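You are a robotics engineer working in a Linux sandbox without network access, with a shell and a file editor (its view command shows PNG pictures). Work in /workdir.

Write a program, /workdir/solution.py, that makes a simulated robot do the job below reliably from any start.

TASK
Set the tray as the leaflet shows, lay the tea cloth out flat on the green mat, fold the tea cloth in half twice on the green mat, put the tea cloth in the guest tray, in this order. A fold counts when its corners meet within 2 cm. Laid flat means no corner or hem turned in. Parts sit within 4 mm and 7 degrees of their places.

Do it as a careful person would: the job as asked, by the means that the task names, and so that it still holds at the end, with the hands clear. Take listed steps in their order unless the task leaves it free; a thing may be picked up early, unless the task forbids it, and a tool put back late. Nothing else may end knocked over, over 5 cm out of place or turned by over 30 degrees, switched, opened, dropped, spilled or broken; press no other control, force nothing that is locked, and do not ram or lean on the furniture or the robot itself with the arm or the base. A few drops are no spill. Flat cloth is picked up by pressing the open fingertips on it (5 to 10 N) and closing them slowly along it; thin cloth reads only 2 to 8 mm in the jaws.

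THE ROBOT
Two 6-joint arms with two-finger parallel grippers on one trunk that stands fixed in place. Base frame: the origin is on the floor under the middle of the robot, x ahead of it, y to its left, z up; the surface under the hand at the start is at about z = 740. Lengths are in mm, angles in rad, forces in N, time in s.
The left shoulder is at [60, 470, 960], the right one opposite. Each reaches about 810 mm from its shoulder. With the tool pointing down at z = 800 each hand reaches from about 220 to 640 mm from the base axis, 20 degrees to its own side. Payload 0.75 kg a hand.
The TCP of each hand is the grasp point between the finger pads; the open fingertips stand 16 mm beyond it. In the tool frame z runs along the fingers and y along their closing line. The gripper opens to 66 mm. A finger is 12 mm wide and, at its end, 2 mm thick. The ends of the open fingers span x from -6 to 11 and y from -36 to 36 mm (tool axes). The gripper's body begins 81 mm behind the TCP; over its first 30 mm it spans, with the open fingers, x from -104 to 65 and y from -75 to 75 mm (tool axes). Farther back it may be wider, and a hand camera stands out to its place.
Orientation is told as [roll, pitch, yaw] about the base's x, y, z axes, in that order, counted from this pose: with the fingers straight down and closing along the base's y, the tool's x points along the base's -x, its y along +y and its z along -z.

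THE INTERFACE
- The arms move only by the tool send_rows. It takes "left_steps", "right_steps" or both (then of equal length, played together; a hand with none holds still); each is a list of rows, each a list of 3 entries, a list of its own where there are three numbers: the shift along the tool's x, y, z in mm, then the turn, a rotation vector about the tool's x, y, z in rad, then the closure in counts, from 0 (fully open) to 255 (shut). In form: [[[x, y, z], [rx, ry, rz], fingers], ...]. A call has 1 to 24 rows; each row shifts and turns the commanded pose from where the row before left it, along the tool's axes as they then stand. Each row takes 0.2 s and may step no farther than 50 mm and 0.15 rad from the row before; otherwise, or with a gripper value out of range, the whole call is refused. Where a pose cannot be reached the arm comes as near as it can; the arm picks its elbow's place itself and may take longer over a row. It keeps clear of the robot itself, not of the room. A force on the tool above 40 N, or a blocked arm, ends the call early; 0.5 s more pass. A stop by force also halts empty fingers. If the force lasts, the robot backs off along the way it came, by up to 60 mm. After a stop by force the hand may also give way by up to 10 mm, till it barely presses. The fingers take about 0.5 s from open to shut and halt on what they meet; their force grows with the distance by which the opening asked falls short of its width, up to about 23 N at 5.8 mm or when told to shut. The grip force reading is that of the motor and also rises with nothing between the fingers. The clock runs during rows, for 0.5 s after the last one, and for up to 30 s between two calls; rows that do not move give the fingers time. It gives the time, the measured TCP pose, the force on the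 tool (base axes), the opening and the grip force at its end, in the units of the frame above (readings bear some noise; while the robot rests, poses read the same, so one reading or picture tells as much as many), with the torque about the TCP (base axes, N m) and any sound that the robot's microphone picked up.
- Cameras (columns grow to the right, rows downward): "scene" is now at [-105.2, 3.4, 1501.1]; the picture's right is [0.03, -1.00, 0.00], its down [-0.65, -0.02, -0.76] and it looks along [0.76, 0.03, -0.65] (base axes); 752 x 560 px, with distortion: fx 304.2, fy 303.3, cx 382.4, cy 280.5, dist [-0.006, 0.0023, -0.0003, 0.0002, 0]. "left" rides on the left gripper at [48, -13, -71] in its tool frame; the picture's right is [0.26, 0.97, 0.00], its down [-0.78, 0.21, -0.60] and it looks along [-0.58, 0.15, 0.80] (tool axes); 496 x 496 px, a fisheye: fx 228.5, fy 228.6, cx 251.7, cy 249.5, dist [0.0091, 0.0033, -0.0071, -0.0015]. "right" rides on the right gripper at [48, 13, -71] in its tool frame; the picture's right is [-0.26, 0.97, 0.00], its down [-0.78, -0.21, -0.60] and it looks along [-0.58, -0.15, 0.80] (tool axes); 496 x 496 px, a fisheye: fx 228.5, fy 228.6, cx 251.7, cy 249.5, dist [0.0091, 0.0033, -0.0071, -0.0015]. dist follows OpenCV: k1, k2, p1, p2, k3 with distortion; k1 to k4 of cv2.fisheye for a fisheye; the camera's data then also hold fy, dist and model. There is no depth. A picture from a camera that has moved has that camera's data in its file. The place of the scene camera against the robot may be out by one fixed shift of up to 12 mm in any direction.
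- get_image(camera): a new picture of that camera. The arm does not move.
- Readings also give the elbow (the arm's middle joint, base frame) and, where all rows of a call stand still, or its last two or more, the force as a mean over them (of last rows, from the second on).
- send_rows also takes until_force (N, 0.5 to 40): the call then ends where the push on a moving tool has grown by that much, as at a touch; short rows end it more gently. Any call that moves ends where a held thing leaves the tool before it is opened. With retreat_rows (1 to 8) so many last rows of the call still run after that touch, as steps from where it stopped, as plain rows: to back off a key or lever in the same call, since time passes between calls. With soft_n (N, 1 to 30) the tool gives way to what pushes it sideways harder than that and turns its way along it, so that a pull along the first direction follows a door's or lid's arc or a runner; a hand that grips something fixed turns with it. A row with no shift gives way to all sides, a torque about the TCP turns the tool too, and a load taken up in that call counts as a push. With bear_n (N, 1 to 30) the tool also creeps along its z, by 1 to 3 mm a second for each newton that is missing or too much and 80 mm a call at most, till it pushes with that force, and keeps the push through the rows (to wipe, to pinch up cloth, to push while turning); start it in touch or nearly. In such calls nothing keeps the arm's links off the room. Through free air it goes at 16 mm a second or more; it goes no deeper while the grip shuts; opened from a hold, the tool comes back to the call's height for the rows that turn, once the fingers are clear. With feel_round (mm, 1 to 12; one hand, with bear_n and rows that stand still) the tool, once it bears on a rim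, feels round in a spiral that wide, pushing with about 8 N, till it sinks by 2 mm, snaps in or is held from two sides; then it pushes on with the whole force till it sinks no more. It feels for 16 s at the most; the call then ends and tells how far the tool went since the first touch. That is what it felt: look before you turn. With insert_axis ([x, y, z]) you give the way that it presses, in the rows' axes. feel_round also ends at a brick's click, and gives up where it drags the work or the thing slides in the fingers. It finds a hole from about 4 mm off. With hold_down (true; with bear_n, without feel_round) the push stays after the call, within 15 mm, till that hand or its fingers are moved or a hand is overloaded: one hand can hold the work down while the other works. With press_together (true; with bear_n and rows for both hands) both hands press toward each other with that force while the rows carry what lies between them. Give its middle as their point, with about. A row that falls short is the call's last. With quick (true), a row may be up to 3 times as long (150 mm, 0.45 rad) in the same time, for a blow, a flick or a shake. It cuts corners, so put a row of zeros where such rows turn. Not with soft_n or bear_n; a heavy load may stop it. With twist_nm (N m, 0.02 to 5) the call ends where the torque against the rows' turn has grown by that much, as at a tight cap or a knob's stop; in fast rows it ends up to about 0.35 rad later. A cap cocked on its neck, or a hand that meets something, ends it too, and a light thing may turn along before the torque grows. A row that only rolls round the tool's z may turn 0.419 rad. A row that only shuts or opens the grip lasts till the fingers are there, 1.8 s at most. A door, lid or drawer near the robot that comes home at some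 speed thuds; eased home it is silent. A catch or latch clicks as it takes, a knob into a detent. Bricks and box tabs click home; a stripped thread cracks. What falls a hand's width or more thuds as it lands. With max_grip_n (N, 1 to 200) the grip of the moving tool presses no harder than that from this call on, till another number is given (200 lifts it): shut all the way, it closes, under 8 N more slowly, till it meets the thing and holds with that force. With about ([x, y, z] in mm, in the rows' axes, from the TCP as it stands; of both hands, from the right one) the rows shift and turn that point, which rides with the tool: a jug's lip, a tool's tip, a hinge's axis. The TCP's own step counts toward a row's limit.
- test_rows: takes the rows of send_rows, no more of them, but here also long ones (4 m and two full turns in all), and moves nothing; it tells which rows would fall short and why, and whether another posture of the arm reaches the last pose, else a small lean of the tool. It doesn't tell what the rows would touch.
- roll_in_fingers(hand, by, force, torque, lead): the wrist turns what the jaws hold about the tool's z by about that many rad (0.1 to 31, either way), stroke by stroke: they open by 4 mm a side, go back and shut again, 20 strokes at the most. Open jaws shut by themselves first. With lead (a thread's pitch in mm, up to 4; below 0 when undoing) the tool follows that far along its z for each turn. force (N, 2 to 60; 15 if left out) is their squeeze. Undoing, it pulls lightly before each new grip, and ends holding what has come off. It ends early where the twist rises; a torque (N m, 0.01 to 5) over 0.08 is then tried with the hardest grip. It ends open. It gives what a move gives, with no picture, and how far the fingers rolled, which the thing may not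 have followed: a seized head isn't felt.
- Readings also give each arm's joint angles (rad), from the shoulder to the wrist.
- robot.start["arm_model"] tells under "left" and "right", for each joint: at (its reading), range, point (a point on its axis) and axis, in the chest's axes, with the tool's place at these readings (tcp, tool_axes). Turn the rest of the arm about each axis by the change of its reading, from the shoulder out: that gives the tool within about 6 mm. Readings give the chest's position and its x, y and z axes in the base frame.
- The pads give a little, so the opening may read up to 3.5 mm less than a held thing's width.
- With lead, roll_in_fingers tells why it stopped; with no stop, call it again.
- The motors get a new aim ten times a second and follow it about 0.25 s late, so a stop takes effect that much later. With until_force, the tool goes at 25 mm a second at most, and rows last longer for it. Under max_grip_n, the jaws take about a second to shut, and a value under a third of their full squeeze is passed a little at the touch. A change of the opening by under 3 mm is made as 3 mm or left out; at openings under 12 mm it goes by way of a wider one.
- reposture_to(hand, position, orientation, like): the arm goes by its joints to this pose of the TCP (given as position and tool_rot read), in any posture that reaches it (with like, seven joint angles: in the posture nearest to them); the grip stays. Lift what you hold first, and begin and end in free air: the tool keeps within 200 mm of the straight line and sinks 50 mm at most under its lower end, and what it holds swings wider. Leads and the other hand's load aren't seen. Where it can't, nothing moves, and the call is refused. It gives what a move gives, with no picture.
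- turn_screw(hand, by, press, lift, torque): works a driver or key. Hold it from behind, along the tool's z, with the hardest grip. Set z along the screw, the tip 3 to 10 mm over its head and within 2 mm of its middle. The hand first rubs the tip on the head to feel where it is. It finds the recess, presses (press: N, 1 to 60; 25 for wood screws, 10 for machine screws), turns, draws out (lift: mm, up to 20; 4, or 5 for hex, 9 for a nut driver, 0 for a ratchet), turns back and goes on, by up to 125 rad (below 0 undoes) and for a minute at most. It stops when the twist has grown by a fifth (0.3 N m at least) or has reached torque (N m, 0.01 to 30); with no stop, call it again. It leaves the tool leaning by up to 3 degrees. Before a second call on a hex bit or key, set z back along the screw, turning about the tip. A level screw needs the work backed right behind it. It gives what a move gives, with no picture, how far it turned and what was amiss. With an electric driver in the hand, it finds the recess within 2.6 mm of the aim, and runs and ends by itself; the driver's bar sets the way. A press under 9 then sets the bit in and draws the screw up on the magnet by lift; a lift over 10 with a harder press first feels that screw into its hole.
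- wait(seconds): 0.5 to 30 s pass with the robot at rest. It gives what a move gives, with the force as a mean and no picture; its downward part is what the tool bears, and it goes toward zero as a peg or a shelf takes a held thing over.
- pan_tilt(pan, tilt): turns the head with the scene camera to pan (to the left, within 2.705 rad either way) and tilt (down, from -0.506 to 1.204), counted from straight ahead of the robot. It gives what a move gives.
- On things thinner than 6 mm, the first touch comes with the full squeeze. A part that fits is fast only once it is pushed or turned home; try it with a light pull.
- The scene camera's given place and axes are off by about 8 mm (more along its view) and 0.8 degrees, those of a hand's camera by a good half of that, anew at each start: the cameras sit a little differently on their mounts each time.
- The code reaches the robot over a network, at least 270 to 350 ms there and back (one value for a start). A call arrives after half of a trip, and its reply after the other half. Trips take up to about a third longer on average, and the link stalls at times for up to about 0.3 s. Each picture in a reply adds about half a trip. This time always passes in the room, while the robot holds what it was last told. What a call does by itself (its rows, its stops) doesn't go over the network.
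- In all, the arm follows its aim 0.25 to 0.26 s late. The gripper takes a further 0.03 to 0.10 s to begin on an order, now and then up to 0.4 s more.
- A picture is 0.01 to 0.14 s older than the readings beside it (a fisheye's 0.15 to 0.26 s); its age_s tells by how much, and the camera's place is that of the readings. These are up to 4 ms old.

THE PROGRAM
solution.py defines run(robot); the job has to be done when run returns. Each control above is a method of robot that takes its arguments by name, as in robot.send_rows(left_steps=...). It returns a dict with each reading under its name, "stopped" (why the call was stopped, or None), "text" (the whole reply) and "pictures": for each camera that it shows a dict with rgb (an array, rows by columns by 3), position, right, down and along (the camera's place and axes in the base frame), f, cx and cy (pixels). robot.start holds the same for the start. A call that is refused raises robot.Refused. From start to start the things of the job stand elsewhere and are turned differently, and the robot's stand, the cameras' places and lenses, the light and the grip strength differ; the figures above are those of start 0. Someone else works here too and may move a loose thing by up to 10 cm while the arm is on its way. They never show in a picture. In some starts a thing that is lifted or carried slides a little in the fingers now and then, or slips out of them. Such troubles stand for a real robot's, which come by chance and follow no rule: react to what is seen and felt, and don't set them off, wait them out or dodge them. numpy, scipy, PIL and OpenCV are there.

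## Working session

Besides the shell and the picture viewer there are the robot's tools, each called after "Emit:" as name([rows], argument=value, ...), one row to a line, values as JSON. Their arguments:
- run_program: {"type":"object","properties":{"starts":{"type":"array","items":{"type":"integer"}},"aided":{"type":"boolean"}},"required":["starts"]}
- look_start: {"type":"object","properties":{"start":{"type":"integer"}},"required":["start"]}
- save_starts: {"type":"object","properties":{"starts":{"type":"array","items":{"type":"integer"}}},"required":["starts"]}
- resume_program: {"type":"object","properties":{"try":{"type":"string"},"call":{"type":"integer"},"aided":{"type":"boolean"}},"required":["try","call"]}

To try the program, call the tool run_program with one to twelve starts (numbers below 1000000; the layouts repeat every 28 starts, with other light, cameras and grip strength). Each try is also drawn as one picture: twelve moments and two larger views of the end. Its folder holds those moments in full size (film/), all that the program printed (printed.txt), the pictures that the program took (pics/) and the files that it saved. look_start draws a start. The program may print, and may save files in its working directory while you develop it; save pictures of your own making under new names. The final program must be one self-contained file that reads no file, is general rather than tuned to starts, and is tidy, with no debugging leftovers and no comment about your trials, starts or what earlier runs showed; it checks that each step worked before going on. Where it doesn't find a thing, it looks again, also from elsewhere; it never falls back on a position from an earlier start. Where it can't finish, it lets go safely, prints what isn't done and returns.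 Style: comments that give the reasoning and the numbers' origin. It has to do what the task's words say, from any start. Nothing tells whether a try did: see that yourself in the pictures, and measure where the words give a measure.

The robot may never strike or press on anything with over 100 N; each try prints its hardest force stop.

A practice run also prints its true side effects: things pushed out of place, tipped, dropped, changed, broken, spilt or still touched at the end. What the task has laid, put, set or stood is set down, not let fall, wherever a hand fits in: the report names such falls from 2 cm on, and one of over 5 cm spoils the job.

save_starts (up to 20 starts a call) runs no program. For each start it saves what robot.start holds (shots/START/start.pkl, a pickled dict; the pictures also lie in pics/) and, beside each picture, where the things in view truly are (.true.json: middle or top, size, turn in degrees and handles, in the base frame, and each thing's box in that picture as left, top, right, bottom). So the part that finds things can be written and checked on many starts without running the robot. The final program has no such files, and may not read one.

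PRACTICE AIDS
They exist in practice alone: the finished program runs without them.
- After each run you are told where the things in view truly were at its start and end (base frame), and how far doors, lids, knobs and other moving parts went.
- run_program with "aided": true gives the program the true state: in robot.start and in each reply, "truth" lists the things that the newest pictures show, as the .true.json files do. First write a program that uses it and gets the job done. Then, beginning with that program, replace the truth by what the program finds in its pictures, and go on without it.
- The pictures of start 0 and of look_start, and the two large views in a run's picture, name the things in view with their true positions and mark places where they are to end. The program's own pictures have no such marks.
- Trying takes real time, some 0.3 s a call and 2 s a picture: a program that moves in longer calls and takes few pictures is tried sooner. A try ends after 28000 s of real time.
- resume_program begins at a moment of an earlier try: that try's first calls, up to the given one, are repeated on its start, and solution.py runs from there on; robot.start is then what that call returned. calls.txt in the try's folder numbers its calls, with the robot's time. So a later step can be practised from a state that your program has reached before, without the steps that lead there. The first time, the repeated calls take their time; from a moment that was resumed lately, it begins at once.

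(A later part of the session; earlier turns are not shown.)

```bash
cd /workdir && cat src/50_room.py src/70_seeing_cloth.py src/80_cloth.py
```

```text
# --------------------------------------------------------------- obstacles

BASKET_TOP = TABLE + 30.0
BASKET_FLOOR = TABLE + 5.0
LEAFLET_TOP = TABLE + 270.0


def hand_points(opening, fingers=True):
    """Points on a hand's surface in its tool axes, counted from the fingertips' middle."""
    points = [[x, y, z] for x in np.linspace(-104, 65, 9) for y in np.linspace(-75, 75, 7) for z in (-81, -125)]
    points += [[x, y, -56] for x in (34, 62) for y in (-27, 27)]        # the camera
    points += [[*(45 * heading(a)), z] for a in np.arange(0, 6.2, 0.8) for z in (-160, -200, -240)]
    if fingers:
        # A finger widens from 12 x 2 mm at its end to about 44 x 42 mm at the body.
        for back in (0, 8, 16, 26, 38, 52, 68, 84):
            for x in (max(-1.5 - 0.38 * back, -22), 3.5, min(8.5 + 0.2 * back, 22)):
                points += [[x, s * (opening / 2 + y), TIP[2] - back] for s in (-1, 1) for y in (0, 2 + back / 2)]
    return np.array(points) - TIP


def hands_apart(poses):
    """The gap between the two grippers' bodies."""
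    gaps = []
    for (position, axes), (other, other_axes) in (poses, poses[::-1]):
        points = (position + hand_points(40.0) @ axes.T - other) @ other_axes + TIP
        gaps.append(norm(np.maximum(abs(points - [-19.5, 0, -140]) - [84.5, 75, 59], 0)).min())
    return min(gaps)


class Room:
    """What stands on the table, each thing as an upright box with rounded corners."""

    def __init__(self):
        self.things = {}

    def put(self, name, place, size, top, rounding=0.0):
        self.things[name] = np.array(place, float), np.array(size) / 2 - rounding, top, rounding

    def beside(self, name, points):
        """How far points lie outside a thing, seen from above."""
        if name not in self.things:
            return np.full(np.shape(points)[:-1], np.inf)
        place, half, _, rounding = self.things[name]
        beyond = abs(local(place, points)) - half
        return norm(np.maximum(beyond, 0)) + np.minimum(beyond.max(-1), 0) - rounding

    def distance(self, points, skip=()):
        """The least gap between any of the points and any thing."""
        return min((np.maximum(self.beside(name, points), points[..., 2] - thing[2]).min()
                    for name, thing in self.things.items() if name not in skip), default=np.inf)

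    def clearance(self, pose, opening, skip=()):
        """The gap that a hand leaves to the things, and its body to the table."""
        body = pose[0] + hand_points(opening, fingers=False) @ pose[1].T
        return min(self.distance(pose[0] + hand_points(opening) @ pose[1].T, skip), body[:, 2].min() - TABLE)

    def find_basket(self, scene, tray):
        plan = Plan(scene, (500, 100), (600, 1100), BASKET_TOP - 5, 2.0)
        off_tray = (abs(local(tray, plan.grid)) > TRAY_SIZE / 2 + 30).any(-1)
        # The cloth may hide a stretch of the rim; the rest still spans the basket.
        for outline in plan.blobs(opened(is_bamboo(plan.image) & off_tray, 2), 1500):
            place, size = box_of(outline)
            if size.min() > 160 and size.max() < 240:
                self.put("basket", place, size, BASKET_TOP, 25.0)
                return

    def find_leaflet(self, scene, mat):
        """The leaflet leans back from its foot, which is the near border of the big pale patch."""
        plan = Plan(scene, mat[:2] + [290, 0], (320, 900), TABLE, 2.0)
        for outline in plan.blobs(opened(is_pale(plan.image), 3), 15000)[:1]:
            ys = np.unique(outline[:, 1])
            xs = np.array([outline[outline[:, 1] == y, 0].min() for y in ys])
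            half = len(ys) // 2
            slope = np.median((xs[half:2 * half] - xs[:half]) / (ys[half:2 * half] - ys[:half]))
            foot = np.median(xs - slope * ys)
            ends = np.percentile(ys[abs(xs - slope * ys - foot) < 12], [0, 100])
            place = np.array([foot + slope * ends.mean(), ends.mean(), -np.arctan(slope)])
            self.put("leaflet", np.r_[world(place, [90, 0]), place[2]], (180, np.ptp(ends) + 10), LEAFLET_TOP)


# -------------------------------------------------------- seeing the cloth

CLOTH = 300.0                       # the side of the square tea cloth
STRIPES = np.array([1, 3, 5]) / 6   # where its white stripes meet two of its hems


def cloth_mask(plan):
    """The blue parts and the stripes and sheen between them."""
    blue = opened(is_blue(plan.image), 3)
    beside = cv2.distanceTransform(np.uint8(~blue), cv2.DIST_L2, 3) * plan.scale < 7
    return opened(closed(blue, int(11 / plan.scale) | 1) | (beside & is_pale(plan.image, -0.17)), 3)


class Corner:
    """A tip of an outline: where it is, its angle, and which way the cloth lies from it."""

    def __init__(self, outline, index):
        self.index, self.point = index, outline[index]
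        arms = [outline[(index + s * np.arange(4, 17)) % len(outline)] for s in (-1, 1)]
        self.back, self.ahead = (unit(arm[-5:].mean(0) - arm[:5].mean(0)) for arm in arms)
        self.angle = (bearing(self.back) - bearing(self.ahead)) % (2 * np.pi)
        self.inward = heading(bearing(self.ahead) + self.angle / 2)
        # Blur rounds a tip off, and a turned-in tip is missing altogether: the gap between
        # the outline and the point where its two edges would meet tells which.
        a, b = (arm.mean(0) for arm in arms)
        along = np.linalg.lstsq(np.stack([self.back, -self.ahead], 1), b - a, rcond=None)[0][0]
        self.tip = a + along * self.back
        self.blunt = norm(outline - self.tip).min()
        if self.blunt > 6:
            self.tip = self.point


class Shape:
    """The cloth's outline on a level plane, counter-clockwise in steps of 2 mm."""
    STEP = 2.0

    def __init__(self, view, outline, z):
        self.view, self.z = view, z
        if cv2.contourArea(np.float32(outline), oriented=True) < 0:
            outline = outline[::-1]
        outline = sum(np.roll(outline, k, 0) for k in range(-2, 3)) / 5
        ring = np.concatenate([outline, outline[:1]])
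        run = np.r_[0, np.cumsum(norm(np.diff(ring, axis=0)))]
        self.outline = np.stack([np.interp(np.arange(0, run[-1], self.STEP), run, c) for c in ring.T], 1)
        self.area = area(self.outline)
        self.place, self.size = box_of(self.outline)
        back, ahead = (np.roll(self.outline, k, 0) - self.outline for k in (11, -11))
        angle = (bearing(back) - bearing(ahead)) % (2 * np.pi)
        sharpest = angle <= np.min([np.roll(angle, k) for k in range(-10, 11)], 0)
        self.corners = [Corner(self.outline, i) for i in np.flatnonzero(sharpest & (angle < 2.45))]

    @classmethod
    def seen(cls, view, centre, size, z=TABLE + 2, scale=1.0, least_area=6000):
        plan = Plan(view, centre, size, z, scale)
        found = plan.blobs(cloth_mask(plan), least_area)
        return cls(view, found[0], z) if found else None

    def depth(self, points):
        """How far inside the outline points lie; negative outside."""
        ring = np.float32(self.outline)
        points = np.asarray(points, float)
        found = [cv2.pointPolygonTest(ring, tuple(p), True) for p in points.reshape(-1, 2)]
        return np.reshape(found, points.shape[:-1])

    def edge(self, first, second):
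        """The outline from one corner on to another."""
        count = (second.index - first.index) % len(self.outline)
        return np.roll(self.outline, -first.index, 0)[:count + 1]

    def whiteness(self, points):
        """About 0 on blue and 1 on a stripe: a stripe gives back three times the red."""
        red = self.view.colours(at(points, self.z))[..., 0]
        return red / np.percentile(red, 35) / 1.5 - 2 / 3

    def hem(self, first, second):
        """Whether the outline from one corner to the next could be one whole hem."""
        length = self.STEP * (len(self.edge(first, second)) - 1)
        return 0.86 * CLOTH < length < 1.06 * CLOTH and norm(first.tip - second.tip) > 0.88 * length


# ------------------------------------------------------ handling the cloth

PINCH_FORCE = 7.0       # N on the open fingertips; the task says 5 to 10
# How a hanging strip comes down taut while its foot stays put, from a catenary that
# friction just holds: the hand's way ahead and its height, as shares of the length.
LAYING = np.array([[0, 1], [0.17, 0.93], [0.35, 0.82], [0.52, 0.69], [0.68, 0.54], [0.8, 0.41],
                   [0.88, 0.3], [0.94, 0.2], [0.98, 0.1], [1, 0.03]])


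class Pair:
    """Both hands as they hold one line of the cloth, which can be moved, turned and stretched."""

    def __init__(self, arms, upright):
        self.arms = arms
        left, right = (arms.pose(hand)[0] for hand in HANDS)
        self.middle, self.span = (left + right)[:2] / 2, norm((left - right)[:2])
        self.angle = self.first_angle = bearing(left - right)
        self.axes = {hand: arms.pose(hand)[1] for hand in HANDS}
        if upright:
            self.axes = {hand: tool_axes(yaw_of(axes)) for hand, axes in self.axes.items()}

    def poses(self, middle, z, angle, span):
        return {hand: self.arms.swung(hand, at(middle + SIDE[hand] * span / 2 * heading(angle), z),
                                      about_z(angle - self.first_angle) @ self.axes[hand]) for hand in HANDS}

    def go(self, stations, speed, angle=None, span=None, **options):
        """Through stations (middle, height), turning and stretching evenly on the way."""
        angle, span = self.angle if angle is None else angle, span or self.span
        count = len(stations)
        poses = [self.poses(middle, z, self.angle + (i + 1) / count * wrap(angle - self.angle),
                            self.span + (i + 1) / count * (span - self.span)) for i, (middle, z) in enumerate(stations)]
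        if not all(all(pair.values()) for pair in poses):
            raise Trouble("the hands can't reach where the cloth has to go")
        self.middle, self.angle, self.span = stations[-1][0], angle, span
        return self.arms.move({hand: [pair[hand] for pair in poses] for hand in HANDS}, speed, **options)

    def rise(self, middle, z, speed, angle=None, span=None):
        """Up first and across later, in steps short enough for the turn."""
        low = self.arms.pose("left")[0][2]
        shares = np.arange(1, 7) / 6
        self.go([(self.middle + s ** 1.5 * (middle - self.middle), low + s ** 0.8 * (z - low)) for s in shares],
                speed, angle, span)

    def lay(self, end, length):
        """Lay down what hangs by that length, ending over `end`: the rest of the way drags it."""
        start = self.middle
        way = unit(end - start)
        drag = norm(end - start) - length
        self.go([(start + way * (ahead * length + drag * i / (len(LAYING) - 1)), TABLE + 8 + height * length)
                 for i, (ahead, height) in enumerate(LAYING)], 14)


class Cloth:
    """Takes the cloth from its basket, spreads it, folds it and puts it in the tray."""

    def __init__(self, arms, room):
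        self.arms, self.room = arms, room
        self.mat, self.tray = arms.calibration.value["mat"], arms.calibration.value["tray"]

    # ---- looking

    def survey(self):
        """The cloth's outline from the scene camera, with the hands out of the way."""
        self.arms.park()
        scene = self.arms.look("scene")
        self.room.find_basket(scene, self.tray)
        self.room.find_leaflet(scene, self.mat)
        shape = Shape.seen(scene, self.mat[:2] + [0, 50], (560, 1100))
        if shape is None:
            raise Trouble("the tea cloth is not to be seen")
        return shape

    def free_width(self):
        """The stretch of y over which the mat is free of the basket."""
        ys = self.mat[1] + np.arange(-200.0, 201.0, 2.0)
        xs = self.mat[0] + np.arange(-170.0, 171.0, 20.0)
        free = self.room.beside("basket", np.stack(np.meshgrid(xs, ys), -1)).min(1) > 3
        return ys[0], ys[np.argmin(np.r_[free, False]) - 1]

    def close_up(self, poses, height, size):
        """Hover with each camera over its pinch's place and outline the cloth there."""
        hovers = {}
        for hand, (point, axes) in poses.items():
            hovers[hand] = self.arms.swung(hand, point - axes @ [40, 0, height], axes) or (point + 45 * UP, axes)
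        self.come_over(hovers, FULL_OPEN)
        self.arms.grip(poses, [FULL_OPEN])
        return {hand: Shape.seen(self.arms.look(hand), point, size, point[2], size / 300, 1000)
                for hand, (point, _) in poses.items()}

    def come_over(self, poses, opening):
        """To low poses; from afar by way of a height that clears all on the table."""
        paths = {}
        for hand, (point, axes) in poses.items():
            here = self.arms.pose(hand)[0]
            above = self.arms.swung(hand, at(point, max(point[2], 880.0)), axes) if norm((here - point)[:2]) > 100 else None
            paths[hand] = [above or (point, axes), (point, axes)]
        self.arms.move(paths, opening=opening)

    # ---- pinching

    def pinch_pose(self, hand, xy, yaw, opening, floor=TABLE, least=0.0, skip=()):
        """Both fingertips on the floor round xy, closing across yaw. For reach the hand tilts
        about its closing line only, so that both fingers press alike. None if there is no room."""
        outward = bearing(xy - SHOULDER[hand][:2])
        for tilt in np.arange(least, 0.86, 0.04):
            ahead = yaw + np.pi * (abs(wrap(yaw - outward)) > np.pi / 2) if least == 0 else yaw
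            axes = tool_axes(ahead, tilt)
            # Tilted, a fingertip stands on its corner, 5 mm from its middle.
            point = at(xy, floor) - axes @ np.array([5.0, 0, 0.9]) * min(1, tilt / 0.15)
            if self.arms.reaches(hand, (point, axes)) and self.arms.joints(hand, (point + 45 * UP, axes)) is not None:
                return (point, axes) if self.room.clearance((point, axes), opening, skip) > 5 else None
        return None

    def corner_pose(self, hand, shape, corner, opening):
        """The pinch nearest to a corner that has both fingertips well on the cloth. Closing
        across the corner leaves the least crease; other ways serve where reach forbids that."""
        for twist in (0.0, 0.4, -0.4, 0.8, -0.8, np.pi / 2):
            across = left_of(heading(bearing(corner.inward) + twist)) * (opening / 2 + 1)
            for inset in np.arange(22.0, 80.0, 2.0):
                spots = corner.tip + inset * corner.inward + np.arange(-10, 11)[:, None] * left_of(corner.inward)
                margins = np.minimum(shape.depth(spots + across), shape.depth(spots - across))
                if margins.max() > 5.5:
                    pose = self.pinch_pose(hand, spots[margins.argmax()], bearing(corner.inward) + twist, opening)
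                    if pose:
                        return pose
                    break
        return None

    def pinch(self, poses, opening, lift=20.0):
        """Press the open fingertips on the cloth, close slowly and lift a little. Returns the
        hands that got nothing."""
        arms = self.arms
        self.come_over({hand: (point + 30 * UP, axes) for hand, (point, axes) in poses.items()}, opening)
        arms.move({hand: (point - 2 * UP, axes) for hand, (point, axes) in poses.items()}, SLOW, free=False)
        arms.press(poses, PINCH_FORCE)
        # Under 12 mm the jaws go by way of a wider opening, so the last step is one jump.
        arms.glide(poses, np.linspace(opening, 14, 9)[1:])
        arms.grip(poses, [0, 0])
        arms.move({hand: (point + lift * UP, axes) for hand, (point, axes) in poses.items()}, SLOW)
        return [hand for hand in poses if not self.holds(hand)]

    def holds(self, hand):
        return self.arms.opening[hand] > 0.6

    def pinch_corners(self, shape, corners):
        """Pinch {hand: corner}, each placed by a close look. Returns how far each hand holds from
        its corner's tip, or None if a corner is no longer there or can't be had."""
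        insets, missing = {}, list(corners)
        for opening in (42.0, 56.0):
            poses = {hand: self.corner_pose(hand, shape, corners[hand], opening) for hand in missing}
            if not all(poses.values()):
                break
            for hand, near in self.close_up(poses, 60.0, 170.0).items():
                found = min(near.corners if near else [], default=None,
                            key=lambda corner: norm(corner.tip - corners[hand].tip))
                there = found and norm(found.tip - corners[hand].tip) < 25
                poses[hand] = self.corner_pose(hand, near, found, opening) if there else None
                insets[hand] = poses[hand] and poses[hand][0][:2] - found.tip
            if not all(poses.values()):
                break
            missing = self.pinch(poses, opening)
            if not missing:
                return insets
        self.let_go(corners)
        return None

    def unpinch(self, hands, opening):
        """The pinch backwards: pressing while the fingers open irons its crease out."""
        arms = self.arms
        poses = {}
        for hand in hands:
            point, axes = arms.pose(hand)
            poses[hand] = self.pinch_pose(hand, point[:2], yaw_of(axes), opening)
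            if not poses[hand] or poses[hand][1][:, 1] @ axes[:, 1] < 0:
                poses[hand] = at(point, TABLE + 10), axes
        arms.move({hand: (point - 2 * UP, axes) for hand, (point, axes) in poses.items()}, SLOW, free=False)
        arms.press([hand for hand in hands if poses[hand][0][2] < TABLE + 8], PINCH_FORCE - 1)
        arms.glide(hands, np.r_[np.linspace(14, opening, 6), opening, opening])
        self.back_off(hands)

    def let_go(self, hands):
        self.arms.grip(hands, [32.0])
        self.back_off(hands)

    def back_off(self, hands):
        paths = {}
        for hand in hands:
            point, axes = self.arms.pose(hand)
            paths[hand] = [self.arms.swung(hand, point + way, axes) for way in (12 * UP, 20 * UP - 50 * axes[:, 2])]
        self.arms.move(paths, 14)

    # ---- spreading

    def out_of_basket(self, shape):
        """Draw the cloth onto the mat by the smoother of its two corners on that side."""
        arms, hand = self.arms, "left"
        over = arms.reaching(hand, at(shape.place[:2], BASKET_TOP), least=0.0)
        shape = self.close_up({hand: (at(over[0], BASKET_FLOOR + 5), over[1])}, 190.0, 300.0)[hand]
        if shape is None:
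            return
        options = []
        for corner in sorted(rectangle(shape.place, shape.size), key=lambda corner: corner[1])[:2]:
            inward = heading(shape.place[2] + np.pi / 4 + np.pi / 2 * np.round(
                (bearing(shape.place[:2] - corner) - shape.place[2] - np.pi / 4) / (np.pi / 2)))
            spot = corner + 50 * inward
            patch = spot + np.mgrid[-16:17:2, -16:17:2].reshape(2, -1).T
            options.append((np.log(shape.view.colours(at(patch, shape.z))[:, 0] + 5).std(), spot, inward))
        _, spot, inward = min(options, key=lambda option: option[0])
        goal = self.mat[:2] + [-40, 60]
        # The camera goes to the side that lets the hand tilt toward the mat later.
        yaw = bearing(-inward)
        pose = at(spot, BASKET_FLOOR), tool_axes(yaw)
        if not arms.reaches(hand, pose) or self.pinch({hand: pose}, 58.0, lift=45.0):
            self.let_go([hand])
            return
        self.drag(hand, goal, inward, BASKET_TOP + 20)

    def drag(self, hand, goal, inward, height):
        """Draw a held corner to goal, or as far as the hand reaches, with the cloth trailing."""
        point, axes = self.arms.pose(hand)
        way = goal - point[:2]
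        axes = tool_axes(yaw_of(axes) + np.clip(wrap(bearing(-way) - bearing(inward)), -1.2, 1.2))
        for share in np.arange(1, 0.2, -0.05):
            end = point[:2] + share * way
            if self.pinch_pose(hand, end, yaw_of(axes), 50.0):
                break
        self.arms.move({hand: [self.arms.swung(hand, at(xy, z), axes) for xy, z in
                               ((point[:2] + 0.7 * (end - point[:2]), height), (end, TABLE + 12))]}, 12)
        self.unpinch([hand], 50.0)

    def onto_mat(self, shape):
        """Draw the cloth clear of the basket by its corner farthest from it."""
        goal = self.mat[:2] + [55, -165]
        goal[0] = min(goal[0], SHOULDER["right"][0] + np.sqrt(560 ** 2 - (goal[1] - SHOULDER["right"][1]) ** 2))
        corner = min(shape.corners, key=lambda corner: corner.tip[1] + 40 * corner.angle)
        hand = "right" if self.corner_pose("right", shape, corner, 42.0) else "left"
        if self.pinch_corners(shape, {hand: corner}):
            self.drag(hand, goal, corner.inward, TABLE + 15)

    def hang_and_lay(self, shape, first, second, hem):
        """Lift the cloth by two corners, which follow each other counter-clockwise, and lay it down."""
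        arms = self.arms
        # With the first corner in the left hand the cloth trails away from the robot.
        away = (first.tip - second.tip)[1] > -0.2 * norm(first.tip - second.tip)
        corners = dict(zip(HANDS, (first, second) if away else (second, first)))
        insets = self.pinch_corners(shape, corners)
        if not insets:
            return
        pair = Pair(arms, upright=True)
        low, high = self.free_width()
        y = np.clip(0.0, *sorted([min(low + 185, (low + high) / 2), max(high - 185, (low + high) / 2)]))
        xs = np.arange(self.mat[0] + 100, self.mat[0] + 186, 5.0)
        room = self.room.beside("leaflet", np.stack(np.meshgrid(xs, y + np.array([-150, 0, 150])), -1)).min(0)
        far = xs[max(np.argmin(np.r_[room > 25, False]) - 1, 0)]
        inset = np.mean([norm(v) for v in insets.values()]) / np.sqrt(2)
        length = CLOTH - inset if hem else 1.2 * CLOTH
        start, end = (far, self.mat[0] - 165 + inset) if away else (self.mat[0] - 190, self.mat[0] + 130)
        hang = TABLE + length + 30
        while not all(pair.poses(np.array([start, y]), hang, np.pi / 2, pair.span).values()):
            start -= 10
        pair.rise(np.array([min(start, self.mat[0]), y]), hang - 60, STEADY, np.pi / 2)
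        P('span',pair.span,inset,insets); cl(arms,'up')
        stop=pair.go([(pair.middle, hang - 60)], 5, span=CLOTH - 2 * inset + 30 if hem else 400.0, until_force=6.0)
        pair.span = norm(arms.pose("left")[0] - arms.pose("right")[0]); P('taut',pair.span,arms.force,arms.opening)
        pair.go([(np.array([start, y]), hang)], STEADY); cl(arms,'hang')
        pair.lay(np.array([end, y]), length); cl(arms,'laid')
        self.unpinch(HANDS, 50.0)
```

```bash
cd /workdir && cat devhead.py mk.py exp/e24.py surv.py show.py tools.py dev.py; for d in runs/032_*; do echo == $d; cat $d/out.txt; done
```

```text
# ---- dev harness
import pickle as _pk, sys as _sys, time as _time, traceback as _tb, base64 as _b64
np.set_printoptions(precision=1,suppress=True,linewidth=220)
LOG=[]; _OUT=[]
def P(*a):
    _OUT.append('[%d] '%(len(LOG)-1+OFFSET[0])+' '.join(('%.2f'%x if isinstance(x,float) else str(x)) for x in a))
OFFSET=[0]
class Rec:
    def __init__(s,robot): s._r=robot; s.start=robot.start; s.Refused=robot.Refused; LOG.append(('start',None,robot.start))
    def __getattr__(s,n):
        def f(**k):
            r=getattr(s._r,n)(**k); LOG.append((n,k,r))
            if r.get('stopped'): P('STOP',r['stopped'][:110])
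            for l in r['text'].split('\n'):
                if 'reach' in l or 'sound' in l or 'short' in l: P('TEXT',l[:160])
            return r
        return f
def truth(name,arms=None):
    for n,k,r in LOG[::-1]:
        for t in r.get('truth') or []:
            if t['name']==name: return t
def tomine(arms,p):
    m=np.array(truth('green mat')['top'],float); p=np.array(p,float)
    return at(world(arms.calibration.value['mat'],p[...,:2]-m[:2]),p[...,2])
SNAP={}
def snap(arms,**extra):
    d={k:v for k,v in arms.__dict__.items() if k not in('robot','reply','calibration')}
    SNAP[len(LOG)-1+OFFSET[0]]=_pk.dumps((d,arms.calibration.value,dict(extra,gain=arms.calibration.gain))); P('SNAP')
def restore(robot,blob):
    d,v,extra=_pk.loads(_b64.b64decode(blob)); a=Arms.__new__(Arms); a.__dict__.update(d); a.robot=robot
    a.calibration=Calibration(v['mat'],v['tray']); a.calibration.value=v; a.calibration.gain=extra.get('gain',{}); return a,extra
def harness(f):
    def go(robot):
        t=_time.time()
        try: f(Rec(robot))
        except Exception: P(_tb.format_exc()); print(_tb.format_exc()[-300:])
        finally:
            P('real',_time.time()-t); open('out.txt','w').write('\n'.join(_OUT)+'\n'); _pk.dump(LOG,open('log.pkl','wb')); _pk.dump(SNAP,open('snap.pkl','wb'))
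    return go
def cl(A,tag=''):
    A.look('scene'); t=truth('tea cloth'); P('CLOTH',tag,np.array(t['own_corners']).astype(int).tolist(),t['lies_open'],t['top_z'],{k:v for k,v in t.items() if k not in('name','centre','corners','top_z','own_corners','lies_open')}); return tomine(A,t['own_corners'])
def err(A,h,pose,tag=''): p,R=A.pose(h); P(tag,h,'err',p-pose[0],np.degrees(turn_of(R@pose[1].T)),'F',A.force[h],'w',A.opening[h],A.reply[h+'_grasp_force'],A.reply['time'])
"mk.py exp.py [run call]: dev build"
import sys,pickle,base64,glob; from dev import build
s=build()+open('devhead.py').read()
if len(sys.argv)>2:
    sn=pickle.load(open(f'runs/{sys.argv[2]}/snap.pkl','rb')); s+='OFFSET[0]=%s\nBLOB=%r\n'%(sys.argv[3],base64.b64encode(sn[int(sys.argv[3])]))
s+=open(sys.argv[1]).read(); compile(s,'s','exec'); open('solution.py','w').write(s)
def setup(robot):
    A=Arms(robot); P(calibrate(A)); snap(A); return A
def job(A):
    room=Room(); room.put('tray',A.calibration.value['tray'],TRAY_SIZE,TRAY_TOP); return Cloth(A,room)
def survey(J,tag):
    s=J.survey(); t=truth('tea cloth'); LOG[-1][1]['survey']=tag
    P('SURVEY',tag,'area %.2f'%(s.area/9e4),t['lies_open'],t['top_z'],np.array(t['own_corners']).astype(int).tolist(),[(c.tip.round().tolist(),int(np.degrees(c.angle))) for c in s.corners]); snap(J.arms); return s
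@harness
def run(robot):
    A=setup(robot); J=job(A)
    s=survey(J,'start'); P(J.room.things,J.free_width()); J.out_of_basket(s)
    s=survey(J,'out'); J.onto_mat(s)
    s=survey(J,'mat')
    hems=[(a,b) for a in s.corners for b in s.corners if a is not b and s.hem(a,b)]
    a,b=min(hems,key=lambda h:h[0].tip[0]+h[1].tip[0]+50*(h[0].angle+h[1].angle)); J.hang_and_lay(s,a,b,True)
    s=survey(J,'laid')
"surv.py run [tags]: plan views of all surveys of all starts of a run"
import sys,glob,os; from tools import *
run=sys.argv[1]; tags=sys.argv[2].split(',') if len(sys.argv)>2 and sys.argv[2]!='-' else None; sc=float(sys.argv[3]) if len(sys.argv)>3 else 1.6
R=[]
for d in sorted(glob.glob(f'runs/{run}*')):
    n=os.path.basename(d); V,c,S=views(n+'/'); L=load(n+'/'); ims=[]; m=c.value['mat']
    for i,v in V.items():
        tag=L[i][1].get('survey')
        if not tag or (tags and tag not in tags): continue
        W=(440,620); ctr=m[:2]+[0,-170 if tag=='tray' else 50]
        p=S.Plan(v,ctr,W,742,sc); im=up(p.image,.7); px=lambda q:(int(im.shape[1]-1-(q[1]-p.origin[1])/sc),int(im.shape[0]-1-(q[0]-p.origin[0])/sc))
        t=v.truth
        if 'tea cloth' in t:
            for q,col in zip(S.world(m,np.array(t['tea cloth']['own_corners'])[:,:2]-t['green mat']['top'][:2]),[(255,0,0),(255,255,0),(0,255,255),(255,0,255)]): cv2.circle(im,px(q),3,col,1)
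        cv2.putText(im,'%s %s %s'%(n[9:],tag,t.get('tea cloth',{}).get('lies_open')),(5,15),0,.5,(0,0,0),1); ims.append(im)
    R.append(ims)
cols=max(map(len,R)); blank=np.zeros((1,1,3),np.uint8)
if cols>=3 and cols<=6: sheet([r[k] if k<len(r) else blank for r in R for k in range(cols)],cols,'a')
else: sheet(sum(R,[]),5,'a')
"show.py [run prefix] k=v...: out.txt and pictures of the (last) run"
import sys,glob,os; from tools import *
a=[x for x in sys.argv[1:] if '=' not in x]; kw={k:eval(v) for k,v in (x.split('=',1) for x in sys.argv[1:] if '=' in x)}
run=a[0] if a else os.path.basename(sorted(glob.glob('runs/*'))[-1])
d=glob.glob(f'runs/{run}*')[0]; print(d); print(open(d+'/out.txt').read()[-6000:])
if os.path.exists('v/a.png'): os.remove('v/a.png')
print(sides(run,**kw) if kw.pop('side',0) else plans(run,**kw) if kw.pop('plan',0) else pics(run,**{'scale':.8,'gamma':.8,**kw}))
import numpy as np, cv2, pickle, glob, json
from PIL import Image
def load(run):
    return pickle.load(open(glob.glob(f'/workdir/runs/{run}log.pkl' if run[-1]=='/' else f'/workdir/runs/{run}*/log.pkl')[0],'rb'))
def project(c,P):
    P=np.asarray(P,float)-c['position']
    x,y,z=P@c['right'],P@c['down'],P@c['along']; k=c['dist']
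    if c['model']=='fisheye':
        r=np.hypot(x,y)+1e-9; t=np.arctan2(r,z); t2=t*t
        s=t*(1+t2*(k[0]+t2*(k[1]+t2*(k[2]+t2*k[3]))))/r; u,v=x*s,y*s
    else:
        a,b=x/z,y/z; r2=a*a+b*b; s=1+r2*(k[0]+r2*(k[1]+r2*k[4]))
        u=a*s+2*k[2]*a*b+k[3]*(r2+2*a*a); v=b*s+k[2]*(r2+2*b*b)+2*k[3]*a*b
    return np.stack([c['cx']+c['f']*u,c['cy']+c['fy']*v],-1)
def plane(c,o,ex,ey,w,h,interp=cv2.INTER_CUBIC):
    i,j=np.meshgrid(np.arange(w)-w/2,np.arange(h)-h/2)
    uv=project(c,np.array(o)+i[...,None]*np.array(ex)+j[...,None]*np.array(ey)).astype(np.float32)
    return cv2.remap(c['rgb'],uv[...,0],uv[...,1],interp)
def lookat(c,P,span=100,n=400):
    d=np.array(P)-c['position']; d/=np.linalg.norm(d); ex=np.cross(d,[0,0,1.]); ex/=np.linalg.norm(ex); ey=np.cross(d,ex)
    return plane(c,P,ex*span/n,ey*span/n,n,n)
def sheet(ims,cols,name):
    h=max(i.shape[0] for i in ims); w=max(i.shape[1] for i in ims); rows=-(-len(ims)//cols)
    W=np.zeros((rows*h,cols*w,3),np.uint8)
    for k,i in enumerate(ims):
        if i.ndim==2: i=np.dstack([i]*3)
        W[k//cols*h:k//cols*h+i.shape[0],k%cols*w:k%cols*w+i.shape[1]]=i
    Image.fromarray(W).save('/workdir/v/'+name+'.png')
def pics(run,cams=None,first=0,cols=4,name='a',scale=1.0,gamma=1.0):
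    L=load(run); ims=[]; idx=[]
    for i,(n,k,r) in enumerate(L):
        if i>=first and n=='get_image' and (cams is None or k['camera'] in cams):
            im=r['pictures'][k['camera']]['rgb']
            if k['camera']=='scene': im=im[32:528,128:624]
            im=(255*(im/255.)**gamma).astype(np.uint8)
            im=cv2.resize(im,None,fx=scale,fy=scale,interpolation=cv2.INTER_AREA); cv2.putText(im,str(i),(5,20),0,.6,(255,255,0),2); ims.append(im); idx.append(i)
    sheet(ims,cols,name); return idx
def views(run,S=None,call=None):
    "calibrated Views of a run: {index:View}, calibration"
    import dev
    S=S or dev.ns(); d=glob.glob(f'/workdir/runs/{run}'+'*'*(run[-1]!='/'))[0]; sn=pickle.load(open(d+'/snap.pkl','rb'))
    v=pickle.loads(sn[call or max(sn)])[1]; c=S.Calibration(v['mat'],v['tray']); c.value=v; out={}; op={'left':66,'right':66}
    for i,(n,k,r) in enumerate(load(run)):
        for h in op: op[h]=r.get(h+'_grip_width',op[h])
        if n=='get_image':
            w=S.View(k['camera'],r['pictures'][k['camera']]); w.opening=op.get(k['camera']); w.truth={t['name']:t for t in r.get('truth') or []}; out[i]=c.place(w)
    gain=pickle.loads(sn[call or max(sn)])[2].get('gain')
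    if gain:
        for w in out.values(): w.image*=gain[w.name]
    else:
        for n in ('scene','left','right'):
            vs=[w for w in out.values() if w.name==n]
            if vs: c.balance(vs)
    return out,c,S
def up(im,g=.8): return (255*(np.clip(im,0,255)/255.)**g).astype(np.uint8)[::-1,::-1].copy()
def plans(run,size=160,scale=.4,cols=4,z=742,first=0,marks=True,cams=('left','right')):
    V,c,S=views(run); L=load(run); ims=[]; C=None
    for i,v in V.items():
        t=v.truth
        if 'green mat' in t: m=t['green mat']['top'][:2]
        if i<first or 'centre' not in L[i][1]: continue
        sz=L[i][1].get('size',size); sc=scale*sz/size
        p=S.Plan(v,L[i][1]['centre'],sz,z,sc); im=up(p.image,.7); n=im.shape[0]-1
        if marks and 'tea cloth' in t:
            C=np.array(t['tea cloth']['own_corners']); C[:,:2]=S.world(c.value['mat'],C[:,:2]-m)
            for k,q in enumerate(C):
                w=v.on_plane(v.project(q),z); r,cc=(w[:2]-p.origin)/sc; cv2.circle(im,(int(n-cc),int(n-r)),4,[(255,0,0),(255,255,0),(0,255,255),(255,0,255)][k],1)
        cv2.putText(im,str(i),(5,20),0,.6,(255,255,0),2); ims.append(im)
    sheet(ims,cols,'a')
def sides(run,cols=6,first=0,span=130,n=300):
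    V,c,S=views(run); L=load(run); ims=[]
    for i,v in V.items():
        if i<first or 'point' not in L[i][1]: continue
        Pp=np.array(L[i][1]['point'],float); d=S.unit(Pp-v.position); ex=S.unit(np.cross(d,[0,0,1.])); ey=np.cross(d,ex)
        g=(np.mgrid[:n,:n]-n/2)*span/n
        im=up(v.colours(Pp+g[1][...,None]*ex+g[0][...,None]*ey),.6)[::-1,::-1].copy()
        cv2.putText(im,str(i)+' '+L[i][1].get('tag',''),(5,20),0,.5,(255,255,0),1); ims.append(im)
    sheet(ims,cols,'a')
def shot(s,S):
    "balanced scene View of a saved start, its truth, mat, tray"
    st=pickle.load(open(f'/workdir/shots/{s}/start.pkl','rb')); v=S.View('scene',st['pictures']['scene'])
    T=json.load(open(glob.glob(f'/workdir/shots/{s}/pics/*scene.true.json')[0])); T=T if isinstance(T,list) else T['things']
    t={x['name']:x for x in T}; m=np.r_[t['green mat']['top'][:2],0.]; c=S.Calibration(m,m-[5,330,0]); c.balance([v]); return v,t,c
import sys,glob,pickle,numpy as np
def build(mods=None):
    fs=sorted(glob.glob('/workdir/src/*.py'))
    return ''.join(open(f).read() for f in fs if mods is None or int(f.split('/')[-1][:2])<=mods)
def ns(mods=None):
    import types
    m=types.ModuleType('sol'); sys.modules['sol']=m; exec(compile(build(mods),'sol','exec'),m.__dict__); return m
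== runs/032_start1
[28] {('scene', 'mat'): 150, ('scene', 'tray'): 141, ('left', 'mat'): 917, ('left', 'tray'): 342, ('left', 'fingers'): 551, ('right', 'mat'): 1149, ('right', 'tray'): 804, ('right', 'fingers'): 563}
[28] SNAP
[30] SURVEY start area 0.28 0.32 791.00 [[303, 311, 750], [321, 142, 749], [456, 152, 745], [458, 329, 745]] [([320.0, 243.0], 125), ([328.0, 154.0], 91), ([473.0, 164.0], 115), ([489.0, 283.0], 97), ([335.0, 331.0], 78)]
[30] SNAP
[30] {'tray': (array([ 460.5, -401.3,   -0. ]), array([150., 103.]), 756.0, 0.0), 'basket': (array([397.2, 238.6,   0.1]), array([60.9, 74.1]), 770.0, 25.0), 'leaflet': (array([765.4, -43.8,  -0.2]), array([ 90., 213.]), 1010.0, 0.0)} (np.float64(-271.59113478372524), np.float64(128.40886521627476))
[51] SURVEY out area 0.51 0.49 799.00 [[274, 158, 750], [457, -44, 741], [453, 151, 745], [361, 288, 745]] [([457.0, -43.0], 78), ([529.0, 148.0], 137), ([494.0, 224.0], 65), ([467.0, 229.0], 134), ([367.0, 287.0], 83), ([277.0, 159.0], 88)]
[51] SNAP
[68] SURVEY mat area 0.55 0.56 776.00 [[331, -58, 741], [525, -271, 741], [493, 3, 745], [391, 93, 743]] [([524.0, -273.0], 89), ([392.0, 93.0], 82), ([330.0, -60.0], 74)]
[68] SNAP
[80] span 222.59 28.60 {'left': array([42.5, -2.9]), 'right': array([-12.1,  36.4])}
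[81] CLOTH up [[441, 83, 999], [448, -184, 956], [448, -169, 745], [468, 74, 742]] 0.18 999.00 {}
[82] STOP stopped in row 2 (left hand): the force on the tool changed by as much as was asked; the commanded pose now li
[82] taut 222.14 {'left': array([-3.7,  3.5, -1.3]), 'right': array([-0.8, -0.1,  0.5])} {'left': 2.9, 'right': 2.3}
[84] CLOTH hang [[581, 86, 1049], [608, -183, 1022], [582, -171, 828], [599, 80, 823]] 0.14 1072.00 {}
[87] CLOTH laid [[318, 76, 785], [310, -194, 741], [498, -165, 741], [520, 80, 741]] 0.66 785.00 {}
[94] SURVEY laid area 0.69 0.72 776.00 [[312, 91, 744], [327, -201, 741], [498, -165, 741], [520, 80, 741]] [([327.0, -204.0], 87), ([358.0, -189.0], 132), ([380.0, -169.0], 120), ([565.0, -161.0], 100), ([542.0, 84.0], 101), ([317.0, 87.0], 53)]
[94] SNAP
[94] real 477.75
== runs/032_start18
[28] {('scene', 'mat'): 202, ('scene', 'tray'): 169, ('left', 'mat'): 1105, ('left', 'tray'): 214, ('left', 'fingers'): 559, ('right', 'mat'): 1247, ('right', 'tray'): 830, ('right', 'fingers'): 613}
[28] SNAP
[30] SURVEY start area 0.27 0.32 791.00 [[301, 433, 750], [359, 273, 749], [487, 315, 745], [446, 488, 745]] [([318.0, 424.0], 86), ([332.0, 373.0], 122), ([368.0, 285.0], 93), ([494.0, 334.0], 134), ([482.0, 452.0], 93), ([423.0, 483.0], 124), ([326.0, 460.0], 88)]
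[30] SNAP
[30] {'tray': (array([ 459.6, -299.9,   -0. ]), array([150., 103.]), 756.0, 0.0), 'basket': (array([393.4, 381.7,   0.3]), array([70.5, 74.7]), 770.0, 25.0), 'leaflet': (array([787.3,  51.5,  -0. ]), array([ 90., 216.]), 1010.0, 0.0)} (np.float64(-170.0505437383025), np.float64(229.9494562616975))
[47] SURVEY out area 0.52 0.51 790.00 [[310, 290, 741], [455, 62, 741], [469, 289, 766], [382, 406, 745]] [([301.0, 271.0], 119), ([454.0, 58.0], 77), ([536.0, 328.0], 137), ([382.0, 407.0], 81)]
[47] SNAP
[65] SURVEY mat area 0.54 0.54 776.00 [[349, 42, 741], [537, -162, 741], [514, 75, 742], [420, 191, 743]] [([531.0, -162.0], 70), ([417.0, 192.0], 85), ([345.0, 41.0], 74)]
[65] SNAP
[66] STOP stopped in row 21 (left hand): the force on the tool passed its limit at 40 N (the readings are from after the
[76] span 219.57 26.46 {'left': array([35.9, -3.2]), 'right': array([-14.3,  36.1])}
[77] CLOTH up [[441, 151, 1006], [461, -126, 982], [443, -68, 749], [494, 165, 750]] 0.20 1006.00 {}
[78] STOP stopped in row 3 (right hand): the force on the tool changed by as much as was asked; the commanded pose now l
[78] taut 223.61 {'left': array([-3.5,  4.4, -2.2]), 'right': array([-4.2, -4.2, -2.3])} {'left': 2.6, 'right': 2.0}
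[80] CLOTH hang [[624, 150, 1047], [652, -124, 1039], [640, -99, 812], [714, 157, 841]] 0.11 1078.00 {}
[83] CLOTH laid [[305, 152, 771], [322, -129, 747], [580, -137, 741], [550, 161, 743]] 0.81 778.00 {}
[91] SURVEY laid area 0.83 0.87 771.00 [[303, 148, 743], [307, -134, 741], [580, -136, 741], [551, 161, 743]] [([306.0, -134.0], 62), ([582.0, -138.0], 82), ([550.0, 163.0], 78), ([301.0, 147.0], 82)]
[91] SNAP
[91] real 451.42
== runs/032_start2
[28] {('scene', 'mat'): 68, ('scene', 'tray'): 150, ('left', 'mat'): 892, ('left', 'tray'): 301, ('left', 'fingers'): 501, ('right', 'mat'): 1045, ('right', 'tray'): 763, ('right', 'fingers'): 562}
[28] SNAP
[30] SURVEY start area 0.28 0.32 791.00 [[287, 369, 750], [302, 200, 749], [437, 209, 745], [442, 386, 745]] [([305.0, 360.0], 111), ([323.0, 341.0], 200), ([314.0, 315.0], 87), ([320.0, 217.0], 92), ([468.0, 234.0], 97), ([465.0, 308.0], 145), ([475.0, 348.0], 105), ([372.0, 387.0], 140), ([327.0, 397.0], 81)]
[30] SNAP
[30] {'tray': (array([ 421.8, -245. ,    0. ]), array([150., 103.]), 756.0, 0.0), 'leaflet': (array([706.4,  26.2,   0.1]), array([ 90., 216.]), 1010.0, 0.0)} (np.float64(-115.20203587140415), np.float64(284.7979641285958))
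[47] SURVEY out area 0.33 0.37 801.00 [[266, 317, 776], [410, 115, 741], [437, 209, 745], [397, 383, 750]] [([332.0, 208.0], 199), ([421.0, 118.0], 87), ([440.0, 203.0], 210), ([489.0, 230.0], 103), ([462.0, 335.0], 113), ([410.0, 390.0], 83), ([315.0, 302.0], 144)]
[47] SNAP
[63] SURVEY mat area 0.69 0.70 774.00 [[229, 28, 741], [479, -101, 742], [446, 172, 743], [370, 266, 746]] [([238.0, 30.0], 73), ([490.0, -93.0], 63), ([383.0, 271.0], 82)]
[63] SNAP
[67] SURVEY laid area 0.69 0.70 774.00 [[229, 28, 741], [479, -101, 742], [446, 172, 743], [370, 266, 746]] [([238.0, 30.0], 74), ([490.0, -93.0], 63), ([382.0, 270.0], 81)]
[67] SNAP
[67] real 295.79
== runs/032_start22
[28] {('scene', 'mat'): 152, ('scene', 'tray'): 129, ('left', 'mat'): 1189, ('left', 'tray'): 313, ('left', 'fingers'): 547, ('right', 'mat'): 1190, ('right', 'tray'): 837, ('right', 'fingers'): 527}
[28] SNAP
[30] SURVEY start area 0.28 0.32 791.00 [[282, 439, 750], [296, 270, 749], [430, 276, 745], [437, 454, 745]] [([299.0, 289.0], 94), ([393.0, 283.0], 163), ([446.0, 299.0], 129), ([460.0, 413.0], 112), ([411.0, 457.0], 132), ([355.0, 456.0], 125), ([312.0, 466.0], 73), ([294.0, 375.0], 126)]
[30] SNAP
[30] {'tray': (array([ 459.9, -299.3,   -0. ]), array([150., 103.]), 756.0, 0.0), 'leaflet': (array([837.7, -18.6,   0.1]), array([ 90., 218.]), 1010.0, 0.0)} (np.float64(-169.60863852998702), np.float64(230.39136147001298))
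[46] SURVEY out area 0.57 0.54 794.00 [[258, 266, 745], [455, 62, 742], [423, 291, 757], [340, 396, 746]] [([456.0, 61.0], 86), ([482.0, 362.0], 123), ([342.0, 397.0], 83), ([261.0, 261.0], 88)]
[46] SNAP
[64] SURVEY mat area 0.73 0.73 765.00 [[276, -32, 741], [530, -163, 741], [449, 107, 741], [422, 221, 744]] [([528.0, -161.0], 78), ([577.0, 137.0], 103), ([422.0, 224.0], 86), ([274.0, -33.0], 75)]
[64] SNAP
[75] span 233.96 24.04 {'left': array([  8.8, -30.8]), 'right': array([34.4, 10.7])}
[76] CLOTH up [[430, -121, 1001], [460, -121, 744], [475, 156, 747], [448, 147, 1005]] 0.16 1005.00 {}
[77] STOP stopped in row 3 (right hand): the force on the tool changed by as much as was asked; the commanded pose now l
[77] taut 230.20 {'left': array([-2.1,  2. , -0.9]), 'right': array([-2.1, -1.3, -0.6])} {'left': 2.2, 'right': 2.4}
[79] CLOTH hang [[617, -122, 1042], [627, -122, 837], [630, 141, 833], [624, 143, 1057]] 0.12 1085.00 {}
[82] CLOTH laid [[296, -125, 769], [578, -108, 741], [577, 165, 741], [309, 149, 774]] 0.82 774.00 {}
[89] SURVEY laid area 0.88 0.91 764.00 [[299, -137, 743], [579, -108, 741], [577, 165, 741], [296, 157, 743]] [([299.0, -139.0], 81), ([569.0, -109.0], 91), ([575.0, 163.0], 83), ([299.0, 157.0], 97)]
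[89] SNAP
[89] real 460.05
== runs/032_start26
[28] {('scene', 'mat'): 179, ('scene', 'tray'): 150, ('left', 'mat'): 971, ('left', 'tray'): 348, ('left', 'fingers'): 566, ('right', 'mat'): 1162, ('right', 'tray'): 818, ('right', 'fingers'): 508}
[28] SNAP
[30] SURVEY start area 0.28 0.32 791.00 [[289, 315, 750], [296, 145, 749], [431, 147, 745], [445, 324, 745]] [([302.0, 158.0], 92), ([446.0, 167.0], 123), ([453.0, 238.0], 143), ([466.0, 280.0], 101), ([361.0, 322.0], 161), ([316.0, 340.0], 75), ([294.0, 302.0], 106), ([298.0, 248.0], 131)]
[30] SNAP
[30] {'tray': (array([ 461.2, -397. ,    0. ]), array([150., 103.]), 756.0, 0.0), 'basket': (array([373.2, 241.9,   0. ]), array([61. , 73.9]), 770.0, 25.0), 'leaflet': (array([835. , -31.2,  -0.1]), array([ 90., 216.]), 1010.0, 0.0)} (np.float64(-267.2844520368153), np.float64(132.7155479631847))
[50] SURVEY out area 0.49 0.47 799.00 [[252, 159, 769], [449, -47, 742], [430, 146, 745], [348, 289, 745]] [([450.0, -46.0], 84), ([505.0, 162.0], 120), ([466.0, 210.0], 123), ([434.0, 235.0], 153), ([349.0, 292.0], 83), ([268.0, 167.0], 70)]
[50] SNAP
[66] SURVEY mat area 0.52 0.53 778.00 [[335, -53, 741], [523, -270, 741], [475, -1, 743], [383, 89, 743]] [([521.0, -269.0], 87), ([524.0, 42.0], 146), ([382.0, 93.0], 87), ([333.0, -52.0], 73)]
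[66] SNAP
[77] span 234.68 28.11 {'left': array([38.3,  8.1]), 'right': array([-12.1,  38.5])}
[78] CLOTH up [[433, 83, 979], [442, -200, 972], [487, -78, 773], [443, 72, 876]] 0.18 1006.00 {}
[79] STOP stopped in row 1 (left hand): the force on the tool changed by as much as was asked; the commanded pose now li
[79] taut 233.09 {'left': array([-3.9,  2.7, -1.6]), 'right': array([1.3, 1.3, 0. ])} {'left': 4.0, 'right': 2.3}
[81] CLOTH hang [[625, 73, 1030], [640, -194, 1026], [671, -63, 866], [644, 58, 966]] 0.15 1093.00 {}
[84] CLOTH laid [[302, 79, 760], [309, -195, 741], [535, -84, 741], [373, 75, 756]] 0.49 787.00 {}
[92] SURVEY laid area 0.48 0.52 783.00 [[308, 83, 741], [314, -182, 741], [535, -84, 741], [387, 81, 758]] [([316.0, -178.0], 54), ([343.0, -198.0], 103), ([535.0, -78.0], 88), ([449.0, 90.0], 85), ([416.0, 91.0], 122), ([367.0, 105.0], 69), ([305.0, 84.0], 73)]
[92] SNAP
[92] real 433.99
== runs/032_start8
[28] {('scene', 'mat'): 165, ('scene', 'tray'): 175, ('left', 'mat'): 928, ('left', 'tray'): 353, ('left', 'fingers'): 528, ('right', 'mat'): 1013, ('right', 'tray'): 846, ('right', 'fingers'): 529}
[28] SNAP
[30] SURVEY start area 0.28 0.32 791.00 [[287, 217, 750], [337, 55, 749], [467, 91, 745], [435, 265, 745]] [([303.0, 189.0], 117), ([338.0, 64.0], 92), ([451.0, 92.0], 163), ([476.0, 116.0], 139), ([466.0, 221.0], 100), ([431.0, 256.0], 114), ([309.0, 236.0], 98)]
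[30] SNAP
[30] {'tray': (array([ 457.7, -400.4,   -0. ]), array([150., 103.]), 756.0, 0.0), 'basket': (array([387.3, 162.4,   0.3]), array([60.4, 75.4]), 770.0, 25.0), 'leaflet': (array([781.7, -72.1,  -0. ]), array([ 90., 217.]), 1010.0, 0.0)} (np.float64(-270.62110462962585), np.float64(45.37889537037417))
[49] SURVEY out area 0.36 0.40 796.00 [[282, 208, 764], [390, 7, 744], [468, 90, 745], [425, 262, 747]] [([368.0, -15.0], 116), ([422.0, -26.0], 110), ([492.0, 96.0], 101), ([463.0, 158.0], 169), ([467.0, 199.0], 106), ([420.0, 255.0], 88), ([299.0, 214.0], 18)]
[49] SNAP
[65] SURVEY mat area 0.53 0.54 769.00 [[329, -41, 741], [506, -216, 744], [515, -35, 744], [432, 69, 762]] [([468.0, -240.0], 143), ([550.0, -251.0], 103), ([450.0, 68.0], 128), ([323.0, -42.0], 71)]
[65] SNAP
[65] Traceback (most recent call last):
  File "solution.py", line 1217, in go
    try: f(Rec(robot))
         ~^^^^^^^^^^^^
  File "solution.py", line 1239, in run
    a,b=min(hems,key=lambda h:h[0].tip[0]+h[1].tip[0]+50*(h[0].angle+h[1].angle)); J.hang_and_lay(s,a,b,True)
        ~~~^^^^^^^^^^^^^^^^^^^^^^^^^^^^^^^^^^^^^^^^^^^^^^^^^^^^^^^^^^^^^^^^^^^^^^
ValueError: min() iterable argument is empty

[65] real 298.52
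```

```bash
cd /workdir && python3 surv.py 032 - 1.8
```

```text
(no output)
```

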